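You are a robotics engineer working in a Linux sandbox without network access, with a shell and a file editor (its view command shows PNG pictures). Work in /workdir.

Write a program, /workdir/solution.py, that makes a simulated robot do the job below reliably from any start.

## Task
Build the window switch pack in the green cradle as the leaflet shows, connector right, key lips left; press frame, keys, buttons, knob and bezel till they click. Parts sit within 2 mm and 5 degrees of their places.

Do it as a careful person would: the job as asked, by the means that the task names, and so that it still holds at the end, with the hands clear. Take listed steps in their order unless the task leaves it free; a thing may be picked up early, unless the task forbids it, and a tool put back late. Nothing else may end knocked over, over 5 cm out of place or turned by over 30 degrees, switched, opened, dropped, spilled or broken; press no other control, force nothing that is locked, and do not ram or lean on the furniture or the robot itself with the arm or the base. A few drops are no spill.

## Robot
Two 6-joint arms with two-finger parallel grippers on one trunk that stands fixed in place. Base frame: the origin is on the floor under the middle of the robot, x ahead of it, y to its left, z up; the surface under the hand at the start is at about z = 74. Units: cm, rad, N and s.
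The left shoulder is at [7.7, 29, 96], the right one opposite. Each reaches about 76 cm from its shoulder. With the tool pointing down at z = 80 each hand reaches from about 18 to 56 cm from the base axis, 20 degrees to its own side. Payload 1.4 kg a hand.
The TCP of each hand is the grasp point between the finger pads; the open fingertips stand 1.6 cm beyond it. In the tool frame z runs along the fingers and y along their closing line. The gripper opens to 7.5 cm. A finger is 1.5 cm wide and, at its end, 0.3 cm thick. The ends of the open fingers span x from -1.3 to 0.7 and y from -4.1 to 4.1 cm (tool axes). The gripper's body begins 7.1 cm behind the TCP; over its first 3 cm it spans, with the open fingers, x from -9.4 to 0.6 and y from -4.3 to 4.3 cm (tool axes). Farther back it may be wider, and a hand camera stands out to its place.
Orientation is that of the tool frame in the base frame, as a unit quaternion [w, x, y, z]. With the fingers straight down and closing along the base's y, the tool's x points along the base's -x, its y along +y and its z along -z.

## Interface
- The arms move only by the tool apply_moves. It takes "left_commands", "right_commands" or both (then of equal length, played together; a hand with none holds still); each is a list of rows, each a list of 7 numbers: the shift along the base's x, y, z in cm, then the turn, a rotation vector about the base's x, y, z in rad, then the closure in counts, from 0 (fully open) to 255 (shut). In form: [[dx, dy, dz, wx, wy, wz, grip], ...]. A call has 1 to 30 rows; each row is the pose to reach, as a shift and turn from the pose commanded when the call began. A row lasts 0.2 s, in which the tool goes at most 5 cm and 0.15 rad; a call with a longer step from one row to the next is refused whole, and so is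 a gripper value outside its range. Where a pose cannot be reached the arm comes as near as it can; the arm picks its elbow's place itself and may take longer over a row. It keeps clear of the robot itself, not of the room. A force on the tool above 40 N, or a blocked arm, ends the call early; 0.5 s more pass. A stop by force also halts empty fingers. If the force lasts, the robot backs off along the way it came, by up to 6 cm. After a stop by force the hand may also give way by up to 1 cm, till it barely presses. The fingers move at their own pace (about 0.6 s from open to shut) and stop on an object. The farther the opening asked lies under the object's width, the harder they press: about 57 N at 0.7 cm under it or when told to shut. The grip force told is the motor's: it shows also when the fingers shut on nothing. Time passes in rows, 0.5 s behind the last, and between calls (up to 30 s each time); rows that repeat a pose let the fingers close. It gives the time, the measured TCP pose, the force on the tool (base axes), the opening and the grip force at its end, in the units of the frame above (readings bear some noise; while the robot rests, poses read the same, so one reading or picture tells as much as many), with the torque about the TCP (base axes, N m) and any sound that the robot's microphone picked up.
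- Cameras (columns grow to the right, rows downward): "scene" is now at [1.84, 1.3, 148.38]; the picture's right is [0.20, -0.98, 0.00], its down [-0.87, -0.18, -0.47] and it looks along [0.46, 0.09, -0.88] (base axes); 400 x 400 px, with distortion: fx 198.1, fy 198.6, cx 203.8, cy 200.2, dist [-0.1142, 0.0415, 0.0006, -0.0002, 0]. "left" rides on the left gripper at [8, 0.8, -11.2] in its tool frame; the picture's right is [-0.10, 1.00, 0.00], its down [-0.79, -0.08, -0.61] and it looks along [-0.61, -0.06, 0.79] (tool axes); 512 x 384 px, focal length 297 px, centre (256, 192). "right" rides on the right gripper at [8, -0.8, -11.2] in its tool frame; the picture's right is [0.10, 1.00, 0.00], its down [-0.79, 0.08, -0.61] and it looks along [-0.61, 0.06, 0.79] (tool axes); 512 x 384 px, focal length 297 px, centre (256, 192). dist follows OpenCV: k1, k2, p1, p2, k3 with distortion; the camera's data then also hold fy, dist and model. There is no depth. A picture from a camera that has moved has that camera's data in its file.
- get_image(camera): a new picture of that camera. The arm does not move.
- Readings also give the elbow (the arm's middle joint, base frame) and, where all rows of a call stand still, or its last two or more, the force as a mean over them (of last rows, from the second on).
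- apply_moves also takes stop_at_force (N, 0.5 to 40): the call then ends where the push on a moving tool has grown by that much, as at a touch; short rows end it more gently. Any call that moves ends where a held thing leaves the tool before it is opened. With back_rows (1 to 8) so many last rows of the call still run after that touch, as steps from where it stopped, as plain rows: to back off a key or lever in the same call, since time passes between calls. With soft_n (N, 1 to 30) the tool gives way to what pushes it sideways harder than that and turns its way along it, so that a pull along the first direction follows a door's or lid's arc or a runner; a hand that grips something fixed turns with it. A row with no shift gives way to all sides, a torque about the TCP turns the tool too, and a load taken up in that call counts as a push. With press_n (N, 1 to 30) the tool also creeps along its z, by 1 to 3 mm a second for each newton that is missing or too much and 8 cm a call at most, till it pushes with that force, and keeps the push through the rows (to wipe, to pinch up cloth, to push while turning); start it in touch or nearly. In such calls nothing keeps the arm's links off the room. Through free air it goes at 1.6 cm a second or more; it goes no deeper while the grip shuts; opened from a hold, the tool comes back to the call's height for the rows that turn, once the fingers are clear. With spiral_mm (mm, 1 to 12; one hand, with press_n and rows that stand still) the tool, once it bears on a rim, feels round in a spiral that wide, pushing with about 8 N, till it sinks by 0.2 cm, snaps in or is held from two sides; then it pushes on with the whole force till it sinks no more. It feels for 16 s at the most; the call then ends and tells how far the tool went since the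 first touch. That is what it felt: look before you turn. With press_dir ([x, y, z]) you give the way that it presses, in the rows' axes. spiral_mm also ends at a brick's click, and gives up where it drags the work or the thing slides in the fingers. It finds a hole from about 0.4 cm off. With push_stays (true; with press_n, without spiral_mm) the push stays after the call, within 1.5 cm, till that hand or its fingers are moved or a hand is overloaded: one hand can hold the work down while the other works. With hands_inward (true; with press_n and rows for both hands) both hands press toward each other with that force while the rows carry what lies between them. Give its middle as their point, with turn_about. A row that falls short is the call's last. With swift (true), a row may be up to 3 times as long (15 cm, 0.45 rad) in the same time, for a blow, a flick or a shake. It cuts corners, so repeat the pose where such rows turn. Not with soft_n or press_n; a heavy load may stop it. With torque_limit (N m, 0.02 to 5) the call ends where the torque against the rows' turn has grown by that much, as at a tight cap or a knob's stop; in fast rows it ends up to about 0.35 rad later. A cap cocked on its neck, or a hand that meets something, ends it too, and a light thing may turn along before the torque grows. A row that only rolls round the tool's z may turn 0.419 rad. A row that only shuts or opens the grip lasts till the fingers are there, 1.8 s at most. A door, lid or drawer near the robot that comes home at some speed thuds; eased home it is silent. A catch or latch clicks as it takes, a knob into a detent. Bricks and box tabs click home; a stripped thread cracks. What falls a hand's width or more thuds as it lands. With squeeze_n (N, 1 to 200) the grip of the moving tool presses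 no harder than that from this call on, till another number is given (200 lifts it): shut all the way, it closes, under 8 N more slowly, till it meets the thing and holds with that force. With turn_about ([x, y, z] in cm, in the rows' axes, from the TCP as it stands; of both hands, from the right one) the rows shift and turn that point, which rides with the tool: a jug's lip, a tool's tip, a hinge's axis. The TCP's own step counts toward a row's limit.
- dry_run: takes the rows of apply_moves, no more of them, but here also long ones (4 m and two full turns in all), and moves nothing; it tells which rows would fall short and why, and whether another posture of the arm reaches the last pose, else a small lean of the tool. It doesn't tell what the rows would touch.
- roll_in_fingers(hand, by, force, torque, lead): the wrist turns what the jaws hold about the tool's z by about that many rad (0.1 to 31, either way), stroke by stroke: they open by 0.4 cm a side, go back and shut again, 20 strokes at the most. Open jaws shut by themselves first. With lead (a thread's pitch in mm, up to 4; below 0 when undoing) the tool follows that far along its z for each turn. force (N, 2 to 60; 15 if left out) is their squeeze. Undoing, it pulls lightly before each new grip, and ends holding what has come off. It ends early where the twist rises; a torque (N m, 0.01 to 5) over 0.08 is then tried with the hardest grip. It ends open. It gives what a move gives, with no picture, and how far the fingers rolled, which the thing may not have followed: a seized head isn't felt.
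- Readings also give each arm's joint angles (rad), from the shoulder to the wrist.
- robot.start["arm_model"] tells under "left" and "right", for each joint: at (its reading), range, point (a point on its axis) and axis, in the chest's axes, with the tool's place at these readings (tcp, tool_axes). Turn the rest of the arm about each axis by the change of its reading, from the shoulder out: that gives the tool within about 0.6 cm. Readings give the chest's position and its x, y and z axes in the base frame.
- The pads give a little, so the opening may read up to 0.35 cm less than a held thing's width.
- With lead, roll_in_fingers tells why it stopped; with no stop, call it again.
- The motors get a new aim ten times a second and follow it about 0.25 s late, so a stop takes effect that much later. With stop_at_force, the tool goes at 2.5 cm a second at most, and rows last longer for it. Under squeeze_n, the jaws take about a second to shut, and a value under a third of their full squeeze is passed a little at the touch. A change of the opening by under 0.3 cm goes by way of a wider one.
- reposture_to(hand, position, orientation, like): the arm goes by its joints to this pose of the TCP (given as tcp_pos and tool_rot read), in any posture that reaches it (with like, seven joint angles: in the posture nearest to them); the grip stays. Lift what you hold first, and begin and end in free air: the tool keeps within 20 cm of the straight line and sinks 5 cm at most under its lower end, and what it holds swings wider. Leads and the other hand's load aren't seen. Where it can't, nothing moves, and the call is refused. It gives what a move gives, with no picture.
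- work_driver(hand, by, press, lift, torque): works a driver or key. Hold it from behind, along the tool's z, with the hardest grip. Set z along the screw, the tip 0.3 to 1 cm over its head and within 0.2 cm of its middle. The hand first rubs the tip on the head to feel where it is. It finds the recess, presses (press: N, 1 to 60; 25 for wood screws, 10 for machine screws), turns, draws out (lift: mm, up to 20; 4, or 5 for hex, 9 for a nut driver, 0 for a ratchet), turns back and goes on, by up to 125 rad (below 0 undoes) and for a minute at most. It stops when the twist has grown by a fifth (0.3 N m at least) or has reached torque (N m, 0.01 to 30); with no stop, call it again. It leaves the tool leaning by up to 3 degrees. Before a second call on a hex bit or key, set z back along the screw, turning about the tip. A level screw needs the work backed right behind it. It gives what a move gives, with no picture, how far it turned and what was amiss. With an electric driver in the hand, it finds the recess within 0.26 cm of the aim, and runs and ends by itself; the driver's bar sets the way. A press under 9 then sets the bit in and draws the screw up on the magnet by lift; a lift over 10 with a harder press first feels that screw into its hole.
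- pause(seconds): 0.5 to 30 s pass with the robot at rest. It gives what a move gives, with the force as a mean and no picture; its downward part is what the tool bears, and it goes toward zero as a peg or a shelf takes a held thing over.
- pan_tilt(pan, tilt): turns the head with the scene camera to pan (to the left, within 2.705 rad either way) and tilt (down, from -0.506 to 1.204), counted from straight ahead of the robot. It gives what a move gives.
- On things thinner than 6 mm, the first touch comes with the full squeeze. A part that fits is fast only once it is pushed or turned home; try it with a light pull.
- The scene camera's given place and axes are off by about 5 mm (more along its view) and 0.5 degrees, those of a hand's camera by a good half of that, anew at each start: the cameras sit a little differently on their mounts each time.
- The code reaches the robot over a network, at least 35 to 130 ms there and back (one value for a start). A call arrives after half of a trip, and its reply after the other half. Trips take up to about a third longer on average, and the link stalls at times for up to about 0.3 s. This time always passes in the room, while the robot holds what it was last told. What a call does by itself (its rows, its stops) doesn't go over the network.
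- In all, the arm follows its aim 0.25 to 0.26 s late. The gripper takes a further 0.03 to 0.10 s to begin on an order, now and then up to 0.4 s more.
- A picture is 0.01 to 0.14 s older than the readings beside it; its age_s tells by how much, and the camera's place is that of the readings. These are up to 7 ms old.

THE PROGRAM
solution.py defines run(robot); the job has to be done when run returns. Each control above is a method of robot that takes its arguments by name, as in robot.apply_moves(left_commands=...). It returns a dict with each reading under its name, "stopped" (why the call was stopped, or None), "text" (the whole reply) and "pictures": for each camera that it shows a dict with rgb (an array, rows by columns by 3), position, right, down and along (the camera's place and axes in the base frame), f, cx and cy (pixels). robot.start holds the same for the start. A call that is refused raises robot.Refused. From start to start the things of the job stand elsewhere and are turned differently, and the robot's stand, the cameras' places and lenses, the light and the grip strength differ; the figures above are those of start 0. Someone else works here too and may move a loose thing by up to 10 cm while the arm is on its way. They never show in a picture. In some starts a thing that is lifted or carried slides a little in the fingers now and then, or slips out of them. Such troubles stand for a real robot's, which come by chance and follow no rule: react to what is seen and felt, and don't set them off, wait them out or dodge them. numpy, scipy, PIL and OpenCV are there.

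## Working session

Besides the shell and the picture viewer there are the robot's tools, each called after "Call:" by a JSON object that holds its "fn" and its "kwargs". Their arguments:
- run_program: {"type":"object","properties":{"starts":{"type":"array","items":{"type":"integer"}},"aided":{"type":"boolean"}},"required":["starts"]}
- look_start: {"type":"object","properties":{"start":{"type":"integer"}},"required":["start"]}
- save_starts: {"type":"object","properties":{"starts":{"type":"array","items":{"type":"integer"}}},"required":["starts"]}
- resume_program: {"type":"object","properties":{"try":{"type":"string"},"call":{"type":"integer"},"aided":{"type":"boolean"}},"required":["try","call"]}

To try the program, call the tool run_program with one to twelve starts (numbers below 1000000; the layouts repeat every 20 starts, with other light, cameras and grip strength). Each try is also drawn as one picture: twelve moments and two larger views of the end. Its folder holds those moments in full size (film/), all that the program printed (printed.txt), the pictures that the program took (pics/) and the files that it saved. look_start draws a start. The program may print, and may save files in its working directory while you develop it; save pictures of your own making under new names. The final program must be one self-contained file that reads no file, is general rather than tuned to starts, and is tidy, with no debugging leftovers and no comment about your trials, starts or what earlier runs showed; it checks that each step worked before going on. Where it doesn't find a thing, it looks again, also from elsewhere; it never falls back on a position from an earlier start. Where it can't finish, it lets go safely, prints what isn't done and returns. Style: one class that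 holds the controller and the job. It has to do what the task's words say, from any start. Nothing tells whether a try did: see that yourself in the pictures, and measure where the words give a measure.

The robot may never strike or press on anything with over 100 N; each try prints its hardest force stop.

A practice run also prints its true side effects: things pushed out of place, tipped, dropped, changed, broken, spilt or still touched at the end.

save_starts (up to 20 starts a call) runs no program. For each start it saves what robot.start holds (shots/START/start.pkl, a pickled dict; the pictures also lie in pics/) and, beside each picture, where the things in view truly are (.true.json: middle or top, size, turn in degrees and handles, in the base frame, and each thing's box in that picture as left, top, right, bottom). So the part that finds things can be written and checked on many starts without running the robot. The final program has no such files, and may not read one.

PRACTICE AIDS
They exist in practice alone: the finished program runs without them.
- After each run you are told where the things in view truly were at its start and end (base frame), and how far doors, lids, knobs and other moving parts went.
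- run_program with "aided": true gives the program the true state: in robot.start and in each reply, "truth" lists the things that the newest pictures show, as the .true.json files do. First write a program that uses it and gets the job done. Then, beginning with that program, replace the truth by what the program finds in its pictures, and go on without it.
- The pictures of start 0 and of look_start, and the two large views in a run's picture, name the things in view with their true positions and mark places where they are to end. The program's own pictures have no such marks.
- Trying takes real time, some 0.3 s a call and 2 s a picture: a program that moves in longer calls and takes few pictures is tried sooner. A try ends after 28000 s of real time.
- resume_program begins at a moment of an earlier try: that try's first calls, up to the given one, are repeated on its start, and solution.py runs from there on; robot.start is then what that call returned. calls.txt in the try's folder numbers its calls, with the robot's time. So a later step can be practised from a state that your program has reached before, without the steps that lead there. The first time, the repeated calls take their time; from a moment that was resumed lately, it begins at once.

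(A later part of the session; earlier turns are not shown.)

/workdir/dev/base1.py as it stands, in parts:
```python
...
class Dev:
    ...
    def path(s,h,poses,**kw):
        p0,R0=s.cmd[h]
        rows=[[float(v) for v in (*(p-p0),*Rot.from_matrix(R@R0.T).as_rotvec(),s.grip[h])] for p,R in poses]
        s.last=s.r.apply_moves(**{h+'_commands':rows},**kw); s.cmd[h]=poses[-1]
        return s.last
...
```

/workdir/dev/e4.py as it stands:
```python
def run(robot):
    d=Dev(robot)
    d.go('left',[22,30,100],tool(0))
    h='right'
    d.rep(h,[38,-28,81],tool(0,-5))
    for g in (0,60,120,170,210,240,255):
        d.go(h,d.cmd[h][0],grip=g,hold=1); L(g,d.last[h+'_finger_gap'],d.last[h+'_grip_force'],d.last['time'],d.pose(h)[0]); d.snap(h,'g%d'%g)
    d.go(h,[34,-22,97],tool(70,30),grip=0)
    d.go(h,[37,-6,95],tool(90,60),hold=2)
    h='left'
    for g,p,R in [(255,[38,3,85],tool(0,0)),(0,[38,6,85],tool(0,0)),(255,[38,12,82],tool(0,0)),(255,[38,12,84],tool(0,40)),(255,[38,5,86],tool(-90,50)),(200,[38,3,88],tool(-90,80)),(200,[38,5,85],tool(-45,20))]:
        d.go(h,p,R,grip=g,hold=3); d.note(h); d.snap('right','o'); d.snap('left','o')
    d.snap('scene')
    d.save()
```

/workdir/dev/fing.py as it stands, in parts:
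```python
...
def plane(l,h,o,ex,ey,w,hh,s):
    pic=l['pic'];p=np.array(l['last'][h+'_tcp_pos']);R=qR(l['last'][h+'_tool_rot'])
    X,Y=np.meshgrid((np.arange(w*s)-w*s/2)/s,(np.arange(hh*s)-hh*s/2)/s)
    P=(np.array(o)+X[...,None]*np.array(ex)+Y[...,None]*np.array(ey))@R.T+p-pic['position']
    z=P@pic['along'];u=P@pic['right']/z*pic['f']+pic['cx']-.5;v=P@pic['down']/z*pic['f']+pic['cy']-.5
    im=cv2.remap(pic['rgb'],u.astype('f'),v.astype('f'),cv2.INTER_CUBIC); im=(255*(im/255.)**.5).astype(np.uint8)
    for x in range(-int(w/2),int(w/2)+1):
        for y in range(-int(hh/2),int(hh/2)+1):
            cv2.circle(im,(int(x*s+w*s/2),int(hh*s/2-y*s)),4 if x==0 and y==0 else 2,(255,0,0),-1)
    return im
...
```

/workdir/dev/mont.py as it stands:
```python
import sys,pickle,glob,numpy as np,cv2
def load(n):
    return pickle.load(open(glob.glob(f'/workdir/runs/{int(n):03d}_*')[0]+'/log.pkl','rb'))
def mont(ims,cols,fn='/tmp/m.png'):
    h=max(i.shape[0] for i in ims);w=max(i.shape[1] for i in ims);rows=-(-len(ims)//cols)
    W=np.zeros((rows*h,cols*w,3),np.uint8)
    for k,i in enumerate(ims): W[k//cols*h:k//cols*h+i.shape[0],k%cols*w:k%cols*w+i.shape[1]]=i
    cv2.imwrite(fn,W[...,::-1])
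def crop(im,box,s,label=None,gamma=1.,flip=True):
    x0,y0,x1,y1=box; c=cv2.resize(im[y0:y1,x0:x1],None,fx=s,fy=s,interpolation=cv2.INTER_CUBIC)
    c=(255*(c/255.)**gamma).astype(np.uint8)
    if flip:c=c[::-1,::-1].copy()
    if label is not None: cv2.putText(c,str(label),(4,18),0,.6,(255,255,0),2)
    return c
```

View /tmp/m.png

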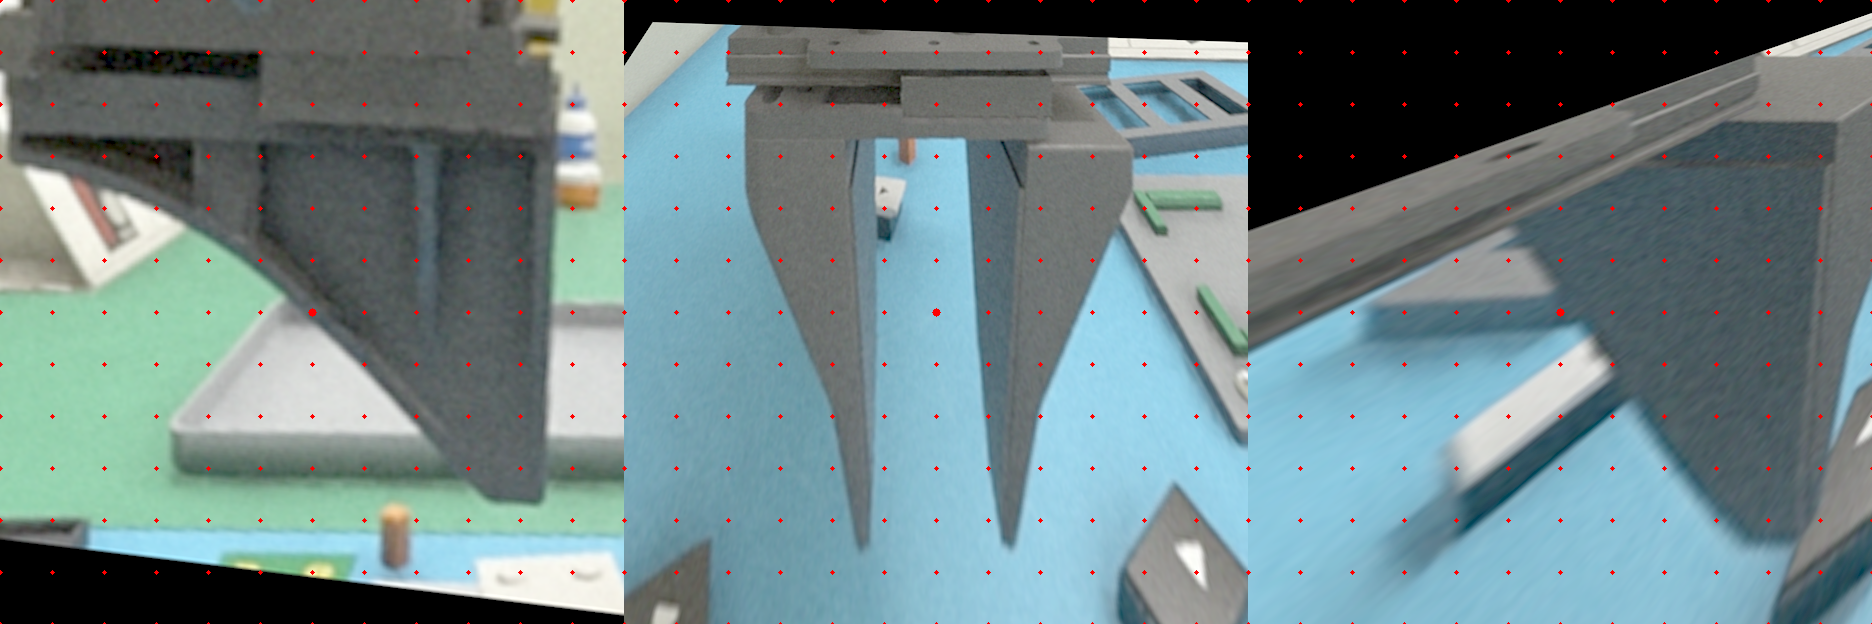

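```bash
mkdir -p /workdir/dev/src; cd /workdir/dev/src; cat > a_geo.py <<'EOF'
"""Builds the window switch pack in its cradle.

Lengths are in cm, angles in rad unless a name or a comment says degrees. A pose is a 4 x 4 matrix. A part's own frame
has x toward the connector, y toward the pins and z up, with the origin in the middle of its underside.
"""
import itertools
from types import SimpleNamespace as Record

import cv2
import numpy as np
from numpy.lib.stride_tricks import sliding_window_view
from scipy import ndimage


# ---------------------------------------------------------------------------------------------------------- poses

def rotation(vector):
    return cv2.Rodrigues(np.array(vector, float))[0]


def rotvec(matrix):
    """Rotation vector of a rotation matrix, exact for tiny angles too."""
    half = np.array([matrix[2, 1] - matrix[1, 2], matrix[0, 2] - matrix[2, 0], matrix[1, 0] - matrix[0, 1]]) / 2
    sine, cosine = np.sqrt(half @ half), (np.trace(matrix) - 1) / 2
    if sine > 1e-6:
        return half * np.arctan2(sine, cosine) / sine
    return half if cosine > 0 else cv2.Rodrigues(np.array(matrix))[0].ravel()


def pose(position=(0, 0, 0), turn=(0, 0, 0)):
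    """Pose from a position and a rotation vector or matrix."""
    result = np.eye(4)
    result[:3, :3] = rotation(turn) if np.ndim(turn) == 1 else turn
    result[:3, 3] = position
    return result


def inverse(a):
    return pose(-a[:3, 3] @ a[:3, :3], a[:3, :3].T)


def moved(a, points):
    return np.asarray(points) @ a[:3, :3].T + a[:3, 3]


def offset(a, b):
    """Shift and turn that lead from pose a to pose b, in the axes of a."""
    return np.concatenate([(b[:3, 3] - a[:3, 3]) @ a[:3, :3], rotvec(a[:3, :3].T @ b[:3, :3])])


def raised(a, height):
    return pose((0, 0, height)) @ a


def heading(a):
    return np.arctan2(a[1, 0], a[0, 0])


def norm(vectors):
    return np.linalg.norm(vectors, axis=-1)


def unit(vectors):
    return vectors / (norm(vectors)[..., None] + 1e-12)


def squared_up(matrix):
    left, _, right = np.linalg.svd(matrix)
    return left @ right


def quaternion_matrix(quaternion):
    vector = np.array(quaternion[1:], float)
    return rotation(unit(vector) * 2 * np.arctan2(norm(vector), quaternion[0]))


def node(local, parent=None, shape=None, sigma=None, **more):
    """A rigid thing, placed relative to its parent. With sigma (3 shifts, 3 turns) pictures may correct its pose."""
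    return Record(local=local, prior=local, parent=parent, shape=shape, sigma=sigma, **more)


def world(thing):
    return thing.local if thing.parent is None else world(thing.parent) @ thing.local


def lineage(thing):
    return [] if thing is None else [thing] + lineage(thing.parent)


def among(thing, things):
    return any(thing is other for other in things)


# --------------------------------------------------------------------------------------------------------- shapes

def solid(lower, upper, colour, probed=True):
    """Convex solid between two rings of points. The edges of a probed one are looked for in pictures."""
    lower, upper = np.array(lower, float), np.array(upper, float)
    corners = np.vstack([lower, upper])
    pairs = [(i, (i + 1) % len(lower)) for i in range(len(lower))]
    faces = [lower, upper] + [np.array([lower[i], lower[j], upper[j], upper[i]]) for i, j in pairs]
    normals = unit(np.array([np.cross(face, np.roll(face, -1, 0)).sum(0) for face in faces]))
    centres = np.array([face.mean(0) for face in faces])
    normals *= np.sign(((centres - corners.mean(0)) * normals).sum(1))[:, None]
    edges = [(upper[i], upper[j]) for i, j in pairs]
    if norm(upper[0] - lower[0]) > 0.03:
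        edges += [(lower[i], lower[j]) for i, j in pairs] + list(zip(lower, upper))
    return Record(corners=corners, normals=normals, levels=(normals * centres).sum(1),
                  colour=np.array(colour, np.float32), edges=edges if probed else [])


def prism(outline, z0, z1, colour, probed=True):
    return solid([(x, y, z0) for x, y in outline], [(x, y, z1) for x, y in outline], colour, probed)


def block(x0, x1, y0, y1, z0, z1, colour, probed=True):
    return prism([(x0, y0), (x1, y0), (x1, y1), (x0, y1)], z0, z1, colour, probed)


def slab(half_x, half_y, z0, z1, colour, x=0.0, y=0.0, probed=True):
    return block(x - half_x, x + half_x, y - half_y, y + half_y, z0, z1, colour, probed)


def disc(x, y, radius, z0, z1, colour, sides=10, probed=True):
    angles = np.arange(sides) * 2 * np.pi / sides
    radius *= 2 / (1 + np.cos(np.pi / sides))
    return prism(np.c_[x + radius * np.cos(angles), y + radius * np.sin(angles)], z0, z1, colour, probed)


def shape_of(solids, piece=0.45):
    """Joins solids, and cuts their edges into the short pieces that are looked for in pictures."""
    starts, steps = [np.zeros((0, 3))], [np.zeros((0, 3))]
    for a, b in (edge for part in solids for edge in part.edges):
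        count = max(1, round(norm(b - a) / piece))
        starts.append(a + (np.arange(count)[:, None] + 0.5) / count * (b - a))
        steps.append(np.tile((b - a) / count, (count, 1)))
    corners = np.vstack([part.corners for part in solids])
    return Record(solids=solids, mids=np.vstack(starts), spans=np.vstack(steps), low=corners.min(0),
                  high=corners.max(0))

EOF
cat > c_vis.py <<'EOF'

# ------------------------------------------------------------------------------------- fitting shapes to pictures

def project(view, points, camera=None):
    """Pixels and depths of points given in the base frame."""
    camera = world(view) if camera is None else camera
    local = (points - camera[:3, 3]) @ camera[:3, :3]
    return local[..., :2] / np.maximum(local[..., 2:], 0.1) * view.focal + view.centre, local[..., 2]


def rays(view, pixels):
    flat = (np.asarray(pixels) - view.centre) / view.focal
    return np.concatenate([flat, np.ones_like(flat[..., :1])], -1) @ world(view)[:3, :3].T


def on_plane(view, pixels, height):
    origin, way = world(view)[:3, 3], rays(view, pixels)
    return origin + way * (height - origin[2]) / np.minimum(way[..., 2:], -1e-3)


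def sample(image, pixels):
    grid = np.asarray(pixels, np.float32).reshape(len(pixels), -1, 2)
    values = cv2.remap(image, grid, None, cv2.INTER_LINEAR, borderMode=cv2.BORDER_REPLICATE)
    return values.reshape(pixels.shape[:-1] + image.shape[2:])


def cast(view, things, pixels):
    """What the pixels should show: depth, colour and the index of the thing (-1 for the mat)."""
    camera, ways = world(view), rays(view, pixels)
    depth, owner = np.full(len(pixels), 1e3), np.full(len(pixels), -1)
    colour = np.tile(np.float32(MAT), (len(pixels), 1))
    u, v = pixels[:, 0].copy(), pixels[:, 1].copy()
    first, last = pixels.min(0), pixels.max(0)
    for index, thing in enumerate(things):
        place = world(thing)
        seen_from = inverse(place) @ camera
        box, ahead = project(view, np.array(list(itertools.product(*zip(thing.shape.low, thing.shape.high)))), seen_from)
        if ahead.max() < 1 or (box.min(0) > last).any() or (box.max(0) < first).any():
            continue
        for part in thing.shape.solids:
            outline = project(view, part.corners, seen_from)[0]
            (u0, v0), (u1, v1) = outline.min(0), outline.max(0)
            near = np.flatnonzero((u >= u0) & (u <= u1) & (v >= v0) & (v <= v1))
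            if not len(near):
                continue
            normals = part.normals @ place[:3, :3].T
            slope = normals @ ways[near].T + 1e-12
            reach = (part.levels - part.normals @ seen_from[:3, 3])[:, None] / slope
            entries = np.where(slope < 0, reach, 0)
            entry = entries.max(0)
            hit = (entry > 0) & (entry < np.where(slope > 0, reach, 1e3).min(0)) & (entry < depth[near])
            shade = 0.58 + 0.42 * np.maximum(normals[entries[:, hit].argmax(0), 2], -0.4)
            near = near[hit]
            depth[near], owner[near], colour[near] = entry[hit], index, shade[:, None] * part.colour
    return depth, colour, owner


ACROSS = np.arange(-3.25, 3.3, 0.5)
WINDOW = np.arange(-4, 4.1, 0.5)
SPREAD = np.exp(-0.5 * ((WINDOW[:, None] - ACROSS[1:] + 0.25) / 1.1) ** 2).astype(np.float32) * 0.181


def probes(view, thing, scene, most=260):
    """The visible pieces of a thing's edges, each with the run of colour that is expected across it."""
    place = world(thing)
    mids, spans = thing.shape.mids, thing.shape.spans
    pixel, depth = project(view, moved(place, mids))
    along = project(view, moved(place, mids + spans / 2))[0] - project(view, moved(place, mids - spans / 2))[0]
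    normal = unit(along[:, ::-1] * (1, -1))
    keep = np.flatnonzero((depth > 2) & (norm(along) > 1.2) & (sample(view.usable, pixel) > 0.99))
    things = [thing] + [other for other in scene if other is not thing]
    if len(keep):
        sides = pixel[keep, None] + normal[keep, None] * np.array([-0.1, 0.1])[:, None]
        far, colour, _ = cast(view, things, sides.reshape(-1, 2))
        in_front = np.abs(far.reshape(-1, 2).min(1) - depth[keep]) < 0.006 * depth[keep]
        keep = keep[in_front & (norm(colour[::2] - colour[1::2]) > 22)]
    if not len(keep):
        return None
    keep = keep[np.linspace(0, len(keep) - 1, min(most, len(keep))).astype(int)]
    line = pixel[keep, None] + normal[keep, None] * ACROSS[:, None]
    far, colour, owner = (a.reshape(len(keep), len(ACROSS), *a.shape[1:]) for a in cast(view, things, line.reshape(-1, 2)))
    steps = np.diff(colour, axis=1)
    foreign = np.where(far[:, 1:] < far[:, :-1], owner[:, 1:], owner[:, :-1]) != 0
    foreign[:, len(ACROSS) // 2 - 1] = False
    jump = steps[:, len(ACROSS) // 2 - 1]
    template = SPREAD @ steps
    strength = np.sqrt((template ** 2).sum((1, 2))) + 1e-3
    return Record(view=view, thing=thing, index=keep, points=mids[keep], pixel=pixel[keep], normal=normal[keep],
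                  along=along[keep], jump=jump, template=template / strength[:, None, None], strength=strength,
                  crowding=(norm(steps) * foreign).sum(1) / (norm(jump) + 1))


def match(probe, reach):
    """Looks for each piece of edge within reach pixels across it; notes where it lies and how well it agrees."""
    shifts = np.arange(-reach - 0.5, reach + 0.6, 0.5)
    across = np.arange(len(shifts) + len(WINDOW) + 5) * 0.5 + shifts[0] + WINDOW[0] - 1.5
    grid = (probe.pixel[:, None, None] + probe.normal[:, None, None] * across[:, None]
            + probe.along[:, None, None] * np.linspace(-0.32, 0.32, 5)[:, None, None])
    run = sample(probe.view.image, grid).mean(1)
    slope = ndimage.gaussian_filter1d(run, 1.2, axis=1, order=1, mode="nearest")[:, 3:-3]
    likeness = np.einsum("nsck,nkc->ns", sliding_window_view(slope, len(WINDOW), axis=1), probe.template)
    support = norm(probe.template)
    support = np.minimum(1, 5 * support / (support.max(1, keepdims=True) + 1e-9))
    energy = np.einsum("nsk,nk->ns", sliding_window_view((slope ** 2).sum(2), len(WINDOW), axis=1), support)
    score = likeness / np.sqrt(energy + (0.15 * probe.strength[:, None]) ** 2 + 6)
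    peak = (likeness[:, 1:-1] >= likeness[:, :-2]) & (likeness[:, 1:-1] > likeness[:, 2:])
    score = np.where(peak, np.clip(score[:, 1:-1], 0, 1), 0)
    best = (score * (1 - 0.25 * (shifts[1:-1] / reach) ** 2)).argmax(1)
    rows = np.arange(len(best))
    before, top, after = (likeness[rows, best + k] for k in range(3))
    probe.shift = shifts[best + 1] + np.clip(0.25 * (after - before) / np.maximum(2 * top - before - after, 1e-6), -0.25, 0.25)
    probe.score = score[rows, best]
    probe.target = probe.pixel + probe.normal * probe.shift[:, None]
    variance = 0.25 ** 2 + (3.0 / np.maximum(top, 0.1)) ** 2 + (0.8 * probe.crowding) ** 2 + (1 / norm(probe.along)) ** 2
    probe.weight = np.clip((probe.score - 0.4) / 0.35, 0, 1) / variance
    return probe


def slide(probe, reach):
    """Looks for all pieces of edge together, shifted by up to reach pixels in any direction."""
    view = probe.view
    if not hasattr(view, "slopes"):
        soft = cv2.GaussianBlur(view.image, (0, 0), 1.3)
        view.slopes = np.concatenate([cv2.Sobel(soft, -1, 1, 0), cv2.Sobel(soft, -1, 0, 1)], 2) / 8
        view.slopes *= (view.usable / np.sqrt((view.slopes ** 2).sum(2) + 30))[..., None]
    reach = int(reach)
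    padded = np.pad(view.slopes, ((reach, reach), (reach, reach), (0, 0)))
    wanted = (probe.normal[:, :, None] * unit(probe.jump)[:, None]).reshape(-1, 6).astype(np.float32)
    total = np.zeros((2 * reach + 1,) * 2)
    for (u, v), direction in zip(np.round(probe.pixel).astype(int), wanted):
        total += np.maximum(padded[v:v + 2 * reach + 1, u:u + 2 * reach + 1] @ direction, 0) ** 2
    rows, columns = np.mgrid[-reach:reach + 1, -reach:reach + 1]
    best = (total * (1 - 0.1 * (rows ** 2 + columns ** 2) / reach ** 2)).argmax()
    probe.target = probe.pixel + (columns.flat[best], rows.flat[best])
    probe.weight = np.full(len(wanted), 5 / len(wanted))
    return probe


def adjust(measured, free, tolerance):
    """Moves the free nodes so that the edges fall where they were found. Returns the information gained."""
    size = 6 * len(free)
    stiffness = np.concatenate([1 / np.square(item.sigma) for item in free])
    for scale in (4, 2, 1, 1):
        information, pull = np.zeros((size, size)), np.zeros(size)
        for probe in measured:
            camera, points = world(probe.view), moved(world(probe.thing), probe.points)
            pixel, depth = project(probe.view, points)
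            miss = ((probe.target - pixel) * probe.normal).sum(1)
            slope = np.c_[probe.normal * probe.view.focal, -((pixel - probe.view.centre) * probe.normal).sum(1)]
            slope = slope / depth[:, None] @ camera[:3, :3].T
            jacobian = np.zeros((len(miss), size))
            for k, item in enumerate(free):
                sign = among(item, lineage(probe.thing)) - among(item, lineage(probe.view))
                if sign:
                    place = world(item)
                    jacobian[:, 6 * k:6 * k + 3] = sign * slope @ place[:3, :3]
                    jacobian[:, 6 * k + 3:6 * k + 6] = sign * np.cross(points - place[:3, 3], slope) @ place[:3, :3]
            weight = probe.weight / (1 + (miss / (tolerance * scale)) ** 2) ** 2
            information += jacobian.T @ (jacobian * weight[:, None])
            pull += jacobian.T @ (miss * weight)
        drift = np.concatenate([offset(item.prior, item.local) for item in free])
        step = np.linalg.solve(information + np.diag(stiffness), pull - stiffness * drift)
        for item, change in zip(free, step.reshape(-1, 6)):
            item.local = item.local @ pose(change[:3], change[3:])
    return information


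def fit(pairs, free, scene, reaches=(4, 2, 1.5)):
    """Fits the free nodes to the pictures. pairs lists (view, thing); a reach over 6 pixels is searched as a whole.

    The result tells for each pair the share of its edges that were found, and how many there are in view.
    """
    result = Record(share=np.zeros(len(pairs)), count=np.zeros(len(pairs)), information=np.zeros((6 * len(free),) * 2))
    for reach in reaches:
        found = [probes(view, thing, scene) for view, thing in pairs]
        measured = [(slide if reach > 6 else match)(probe, reach) for probe in found if probe]
        if measured and free:
            result.information = adjust(measured, free, 50 if reach > 6 else 0.3 + 0.4 * reach)
    result.found = found
    for k, probe in enumerate(found):
        if probe:
            miss = ((probe.target - project(probe.view, moved(world(probe.thing), probe.points))[0]) * probe.normal).sum(1)
            probe.miss = miss
            worth = np.minimum(norm(probe.jump), 90) * np.minimum(norm(probe.along), 5)
            result.share[k] = np.average(np.clip((probe.score - 0.3) / 0.35, 0, 1) * np.exp(-(miss / 1.1) ** 4), weights=worth + 1e-6)
            result.count[k] = len(miss)
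    return result

EOF
cd ..; cat > meas.py <<'EOF'
import sys; sys.path.insert(0,'/workdir/dev')
exec(open('/workdir/dev/src/a_geo.py').read()); MAT=(80,160,205); exec(open('/workdir/dev/src/c_vis.py').read())
from mont import load,mont,crop
from scipy.optimize import least_squares
np.set_printoptions(precision=3,suppress=True,linewidth=170)
def mkview(pic,mask=True):
    T=pose(pic['position'],squared_up(np.array([pic['right'],pic['down'],pic['along']]).T))
    us=np.zeros((384,512),np.float32); us[4:(290 if mask else 380),4:-4]=1
    return node(T,image=pic['rgb'].astype(np.float32),focal=pic['f'],centre=np.array([pic['cx']-.5,pic['cy']-.5]),usable=us)
def draw(view,found,s=2,box=None,gamma=.7):
    im=cv2.resize(np.clip(255*(view.image/255)**gamma,0,255).astype(np.uint8),None,fx=s,fy=s,interpolation=cv2.INTER_CUBIC); allp=[]
    for p in found:
        if not p or p.view is not view: continue
        px=project(view,moved(world(p.thing),p.points))[0]; allp.append(px)
        for a,d,m,w in zip(px,p.along,p.miss,p.score):
            c=(0,255,0) if abs(m)<.5 and w>.5 else (255,255,0) if abs(m)<1 and w>.5 else (255,0,0)
            cv2.line(im,tuple((((a-d*.25+.5)*s-.5)*16).astype(int)),tuple((((a+d*.25+.5)*s-.5)*16).astype(int)),c,1,cv2.LINE_AA,4)
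    if box is None and allp:
        P=np.vstack(allp); box=np.r_[np.maximum(P.min(0)-10,0),P.max(0)+10].astype(int)
    if box is not None: im=im[int(box[1]*s):int(box[3]*s),int(box[0]*s):int(box[2]*s)]
    return im[::-1,::-1].copy()
FP=dict(xf=.55,xf2=.55,xb=-.6,sb=.78,t0=.22,t1=.75,t2=2.35,i0=0,i2=.35,z0=1.6,z1=-1.2,z2=-5.2)
def finger(p,s):
    p=Record(**p)
    def ring(z,t):
        k=(p.z0-z)/6.8; i=p.i0+k*(p.i2-p.i0); f=p.xf+k*(p.xf2-p.xf); b=p.xb-p.sb*(p.z0-z)
        return [(f,s*i,z),(f,s*t,z),(b,s*t,z),(b,s*i,z)]
    C=(60,62,62)
    return [solid(ring(p.z1,p.t1),ring(p.z0,p.t0),C),solid(ring(p.z2,p.t2),ring(p.z1,p.t1),C),solid(ring(-6.3,p.t2),ring(p.z2,p.t2),C)]
FS=[shape_of(finger(FP,s)) for s in(1,-1)]
def handview(l):
    h=l['cam']; v=mkview(l['pic']); H=pose(l['last'][h+'_tcp_pos'],quaternion_matrix(l['last'][h+'_tool_rot']))
    hand=node(H,sigma=[1,1,1,.05,.05,.05]); v.local=v.prior=inverse(H)@v.local; v.parent=hand
    g=l['last'][h+'_finger_gap']
    return v,hand,[node(pose((0,s*g/2,0)),hand,f) for s,f in zip((1,-1),FS)]
def edgepts(solids,like):
    out=[]
    for (a,b),(c,d) in zip((e for s in solids for e in s.edges),(e for s in like for e in s.edges)):
        n=max(1,round(norm(d-c)/.45)); out.append(a+(np.arange(n)[:,None]+.5)/n*(b-a))
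    return np.vstack(out)
def paramfit(P,keys,items,rounds=((30,5,3),(3,),(2,),(1.5,)),psig=.15,focal=False):
    """items: list of (pairs, free, scene); every thing has .build"""
    P=dict(P);P0=dict(P)
    for reaches in rounds:
        cache={}
        for pairs,free,scene in items:
            for v,t in pairs:
                if t.build not in cache:
                    so=t.build(P); m0=edgepts(so,so)
                    cache[t.build]=shape_of(so),np.array([(edgepts(t.build({**P,k:P[k]+1e-3}),so)-m0)/1e-3 for k in keys])
                t.shape=cache[t.build][0]
        n=len(keys)+1;H=np.eye(n)/psig**2;g=np.array([(P0[k]-P[k])/psig**2 for k in keys]+[0]);res=[]
        H[-1,-1]=1 if focal else 1e12
        for pairs,free,scene in items:
            r=fit(pairs,free,scene,reaches);res.append(r);Js=[];ms=[];ws=[]
            for p in r.found:
                if not p: continue
                f=lambda pts:(project(p.view,moved(world(p.thing),pts))[0]*p.normal).sum(1)
                f0=f(p.points);J=[(f(p.points+1e-3*d[p.index])-f0)/1e-3 for d in cache[p.thing.build][1]]
                J.append(f0-p.normal@p.view.centre)
                for it in free:
                    L=it.local
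                    for k in range(6):
                        e=np.zeros(6);e[k]=1e-4;it.local=L@pose(e[:3],e[3:]);J.append((f(p.points)-f0)/1e-4)
                    it.local=L
                Js.append(np.array(J).T);ms.append(p.miss);ws.append(p.weight/(1+(p.miss/(.3+.5*reaches[-1]))**2)**2)
            if not Js: continue
            J=np.vstack(Js);m=np.concatenate(ms);w=np.concatenate(ws)
            A=J.T@(J*w[:,None]);b=J.T@(m*w);st=np.concatenate([1/np.square(it.sigma) for it in free])
            A[n:,n:]+=np.diag(st);b[n:]-=st*np.concatenate([offset(it.prior,it.local) for it in free])
            K=A[:n,n:]@np.linalg.inv(A[n:,n:]);H+=A[:n,:n]-K@A[n:,:n];g+=b[:n]-K@b[n:]
        d=np.linalg.solve(H,g)
        for k,x in zip(keys,d):P[k]+=x
        for v in {id(v):v for pairs,_,_ in items for v,t in pairs}.values(): v.focal*=1+d[-1]
    sd=np.sqrt(np.diag(np.linalg.inv(H)))
    print(' '.join(f'{k}={P[k]:.3f}({s*1000:.0f})' for k,s in zip(keys,sd)),'f',round(v.focal,2))
    print(' share',np.round([r.share.mean() for r in res],2),'mad',np.median(np.abs(np.concatenate([p.miss[p.score>.6] for r in res for p in r.found if p]))).round(3))
    return P,res
EOF
cat > m1.py <<'EOF'
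from meas import *
import pickle,time
items=[]
B={1:lambda p:finger(p,1),-1:lambda p:finger(p,-1)}
info=[]
for s in range(20):
    st=pickle.load(open(f'../shots/{s}/start.pkl','rb'))
    for h in('left','right'):
        v,hand,F=handview(dict(cam=h,pic=st['pictures'][h],last=st)); v.sigma=[.2,.2,.3,.004,.004,.004]
        F[0].build=B[1];F[1].build=B[-1]
        items.append(([(v,f) for f in F],[v],F)); info.append(v)
log,_=load(6)
mount=None;pairs=[];sc=[]
for i,g in enumerate((0,60,120,170,210,240)):
    log[i]['last']['right_finger_gap']=7.5*(1-g/255)
    v,hand,F=handview(log[i])
    if mount is None: H0=hand; mount=node(v.local,H0,sigma=[.2,.2,.3,.004,.004,.004])
    v.parent=mount;v.local=np.eye(4)
    for f,s in zip(F,(1,-1)): f.parent=H0;f.build=B[s];pairs.append((v,f))
items.append((pairs,[mount],[]))
t=time.time()
P,res=paramfit(FP,[k for k in FP],items,rounds=((12,5,3),(4,),(3,),(2,),(1.5,)))
print(time.time()-t)
O=np.array([offset(v.prior,v.local) for v in info]);print(O.mean(0),O.std(0),offset(mount.prior,mount.local),O[3])
print(info[0].prior,info[1].prior)
mont([draw(info[0],res[0].found),draw(info[3],res[3].found),draw(pairs[0][0],res[-1].found),draw(pairs[6][0],res[-1].found)],2)
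EOF
python3 m1.py
```

```text
xf=0.633(34) xf2=0.658(33) xb=-0.676(35) sb=0.851(4) t0=0.263(3) t1=0.734(3) t2=2.318(6) i0=-0.008(3) i2=0.253(4) z0=1.363(16) z1=-1.303(15) z2=-5.129(12) f 296.6
 share [0.9  0.9  0.87 0.92 0.89 0.9  0.86 0.88 0.93 0.89 0.79 0.92 0.92 0.95 0.85 0.95 0.87 0.73 0.88 0.74 0.89 0.93 0.9  0.89 0.84 0.88 0.89 0.8  0.85 0.89 0.91 0.76 0.92
 0.84 0.86 0.86 0.9  0.87 0.87 0.77 0.89] mad 0.124
2.070340871810913
[ 0.033  0.063 -0.198 -0.001 -0.     0.   ] [0.198 0.169 0.367 0.003 0.003 0.003] [ 0.037  0.024 -0.124  0.002 -0.002  0.001] [-0.001  0.001 -0.108  0.001  0.    -0.001]
[[ -0.098  -0.786  -0.61    7.942]
 [  0.995  -0.076  -0.062   0.743]
 [  0.002  -0.613   0.79  -11.179]
 [  0.      0.      0.      1.   ]] [[  0.1    -0.787  -0.609   8.072]
 [  0.995   0.079   0.06   -0.879]
 [  0.001  -0.612   0.791 -11.014]
 [  0.      0.      0.      1.   ]]
```

View /tmp/m.png

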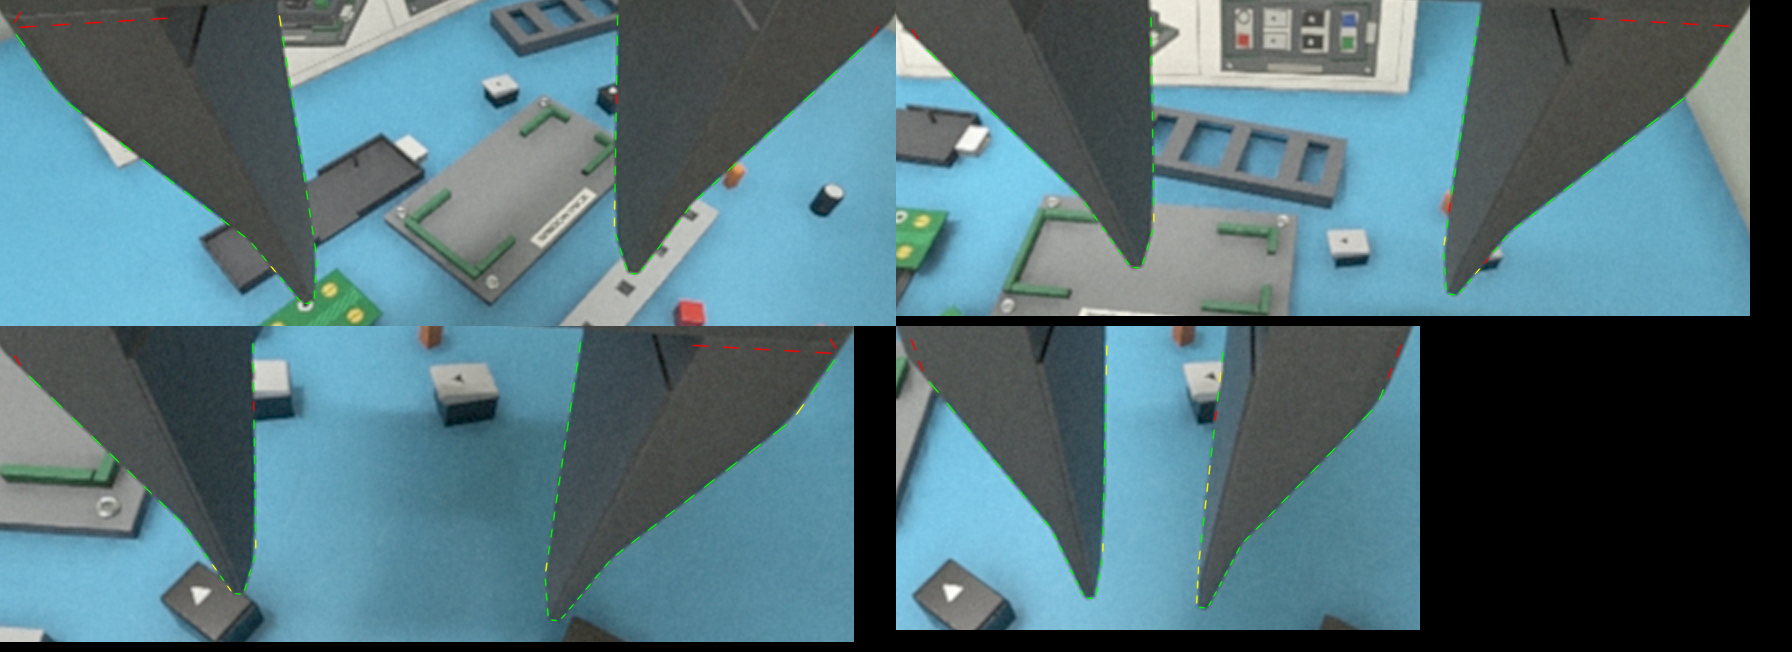

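```bash
cd /workdir/dev; sed -i 's/^FP=.*/FP=dict(xf=.633,xf2=.658,xb=-.676,sb=.851,t0=.263,t1=.734,t2=2.318,i0=-.008,i2=.253,z0=1.363,z1=-1.303,z2=-5.129)/' meas.py
cat > models.py <<'EOF'
from meas import *
PM=(1,-1)
def cradle(p):
    p=Record(**p);G=(55,115,65);o=[slab(p.px,p.py,-p.h,0,(120,120,120))]
    o.append(block(-p.ix-p.w,-p.ix,-p.iy-p.w,p.iy+p.w,0,p.wh,G))
    for s in PM:
        o.append(block(p.ix,p.ix+p.w,s*p.gy,s*(p.iy+p.w),0,p.wh,G))
        for t in PM:
            o.append(block(t*p.gx,t*p.ix,s*p.iy,s*(p.iy+p.w),0,p.wh,G))
            o.append(disc(t*p.sx,s*p.sy,p.sr,0,.02,(185,185,180)))
    o.append(block(-p.lx,p.lx,p.l0,p.l1,0,.02,(210,210,200)))
    return o
cradle.P=dict(px=8.9,py=5,h=.8,ix=7.5,iy=2.65,w=.5,wh=.5,gy=1.25,gx=4,sx=8,sy=4.1,sr=.38,lx=3.15,l0=-4.7,l1=-3.8)
def housing(p):
    p=Record(**p);C=(58,56,58);o=[slab(7.45,p.hy,0,p.fl,C),block(7.45,p.cx,-p.cy,p.cy,p.c0,p.c1,(195,192,182))]
    for t in PM:
        o.append(block(t*(7.45-p.w),t*7.45,-p.hy,p.hy,p.fl,p.h,C))
        o.append(disc(t*4.2,1.4,.16,p.fl,1.75,C,6,False))
        for s in PM:o.append(block(t*p.n,t*(7.45-p.w),s*(p.hy-p.w),s*p.hy,p.fl,p.h,C))
    return o
housing.P=dict(hy=2.5,fl=.3,cx=8.8,cy=1.1,c0=.1,c1=.8,w=.2,h=.9,n=1.5)
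def board(p):
    p=Record(**p);o=[slab(7.1,p.hy,.16-p.t,.16,(30,115,50))]
    for t in PM:
        o+=[disc(t*p.px,p.py,p.r1,.16,.165,(205,210,200)),disc(t*p.px,p.py,p.r0,.16,.17,(30,30,30),8)]
        for s in PM:
            for x in(p.a,p.b):o.append(disc(t*x,s*p.y,p.r,.16,.165,(205,170,60)))
    return o
board.P=dict(hy=2.2,t=.16,px=4.2,py=1.4,r1=.4,r0=.22,a=2.1,b=5.8,y=1.2,r=.42)
def pad(p):
    p=Record(**p);C=(200,192,170);o=[slab(7.1,p.hy,.25-p.t,.25,C)]
    for t in PM:
        o+=[disc(t*p.px,p.py,p.r0,.25,.255,(40,40,40),8)]
        for s in PM:
            for x in(p.a,p.b):o.append(disc(t*x,s*p.y,p.r,.25,.25+p.d,C))
    return o
pad.P=dict(hy=2.2,t=.25,px=4.2,py=1.4,r0=.22,a=2.1,b=5.8,y=1.2,r=.45,d=.15)
def frame(p):
    p=Record(**p);C=(215,212,200);z=.6;o=[slab(7.4,p.hy,z-p.t,z,C)]
    for t in PM:
        o+=[disc(t*p.px,p.py,p.r0,z,z+.005,(50,50,50),8)]
        for s in PM:
            x,y=t*p.b,s*p.y
            o+=[slab(p.pb,p.pb,z,p.ph,C,x,y),slab(p.pp,p.pp,p.ph,p.pt,C,x,y)]
            x=t*p.a
            o+=[slab(p.sb,p.sb,z,p.sh,C,x,y),slab(p.ss,p.ss,p.sh,p.st,C,x,y),slab(p.si,p.si,p.st,p.st+.005,(60,60,55),x,y)]
    return o
frame.P=dict(hy=2.5,t=.2,px=4.2,py=1.4,r0=.22,a=2.1,b=5.8,y=1.2,pb=.52,ph=.85,pp=.3,pt=1.4,sb=.82,sh=.85,ss=.62,st=1.4,si=.5)
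def bezel(p):
    p=Record(**p);C=(75,75,78);h=1.5;z=h-p.t;o=[block(-p.a0,p.a0,-p.wy,p.wy,z,h,C)]
    for t in PM:
        o+=[block(t*p.a1,t*p.b0,-p.wy,p.wy,z,h,C),block(t*p.b1,t*7.8,-p.wy,p.wy,z,h,C),block(-7.8,7.8,t*p.wy,t*p.hy,z,h,C),
            block(-7.8,7.8,t*(p.hy-.25),t*p.hy,h-p.h,z,C),block(t*7.55,t*7.8,.25-p.hy,p.hy-.25,h-p.h,z,C)]
        for s in PM:o.append(block(t*p.b0,t*p.b1,s*p.vy,s*p.wy,z,h,C))
    return o
bezel.P=dict(t=.3,a0=.6,a1=3.6,b0=5,b1=6.65,wy=2.2,vy=2.05,hy=2.85,h=1.5)
def rack(p):
    p=Record(**p);o=[slab(p.rx,p.ry,0,p.rh,(178,180,180))]
    for x in(-3,-1,1,3):o.append(slab(p.rs,p.rs,p.rh,p.rh+.005,(70,70,70),x*p.rp))
    return o
rack.P=dict(rx=8,ry=1.3,rh=.8,rs=.5,rp=2.1)
def grid(imgs,cols): mont(imgs,cols)
EOF
cat > m2.py <<'EOF'
from models import *
log,_=load(5);ims=[]
for f,ids,c,y in [(frame,range(0,7),(28.1,12,75),-84),(pad,range(7,14),(36.6,11.3,75.3),-99),(board,range(14,20),(46,11.3,75.3),-90),(housing,(14,16,17,19,20,21),(55.85,14,74),-94),(cradle,range(22,28),(44.9,-9.5,74.8),-89.5),(bezel,(22,25,28,29),(55.9,-13.7,74),-98)]:
    items=[]
    for i in ids:
        v,hand,F=handview(log[i]);t=node(pose(c,(0,0,np.radians(y))),build=f)
        items.append(([(v,t)],[hand],F))
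    print(f.__name__,end=' ')
    P,res=paramfit(f.P,list(f.P),items,rounds=((30,6,4,3),(3,),(2,),(2,),(1.5,)),focal=f in(frame,pad,board,cradle))
    k={frame:1,housing:4,bezel:2}.get(f,0)
    ims.append(draw(items[k][0][0][0],res[k].found,2.7))
mont(ims,2)
EOF
python3 m2.py
```

```text
frame hy=2.522(1) t=0.257(7) px=4.188(4) py=1.395(4) r0=0.218(3) a=2.098(1) b=5.789(2) y=1.198(1) pb=0.543(2) ph=0.977(5) pp=0.279(2) pt=1.549(9) sb=0.840(1) sh=0.865(4) ss=0.626(1) st=1.368(4) si=0.467(1) f 298.29
 share [0.93 0.95 0.82 0.95 0.86 0.93 0.94] mad 0.141
pad hy=2.221(2) t=0.281(7) px=4.187(4) py=1.392(4) r0=0.217(3) a=2.097(2) b=5.787(3) y=1.195(2) r=0.436(2) d=0.195(5) f 297.88
 share [0.95 0.95 0.72 0.95 0.94 0.95 0.9 ] mad 0.126
board hy=2.197(3) t=0.161(8) px=4.209(3) py=1.401(3) r1=0.388(2) r0=0.231(3) a=2.103(2) b=5.802(3) y=1.200(2) r=0.426(1) f 295.01
 share [0.8  0.79 0.8  0.94 0.73 0.78] mad 0.089
housing hy=2.509(4) fl=0.423(5) cx=8.899(5) cy=1.126(5) c0=-0.073(17) c1=0.847(7) w=0.159(2) h=1.045(5) n=1.519(5) f 296.6
 share [0.94 0.84 0.99 0.96 0.96 0.73] mad 0.136
cradle px=8.950(71) py=4.935(39) h=0.834(10) ix=7.496(59) iy=2.646(21) w=0.581(5) wh=0.592(6) gy=1.419(18) gx=3.937(32) sx=8.072(64) sy=4.090(33) sr=0.360(6) lx=3.003(26) l0=-4.691(37) l1=-3.820(30) f 294.09
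 share [0.34 0.57 0.49 0.34 0.56 0.41] mad 0.283
bezel t=0.497(27) a0=0.608(5) a1=3.576(5) b0=4.954(7) b1=6.625(5) wy=2.229(7) vy=2.046(7) hy=2.873(5) h=1.448(4) f 296.6
 share [0.81 0.69 0.64 0.61] mad 0.113
```

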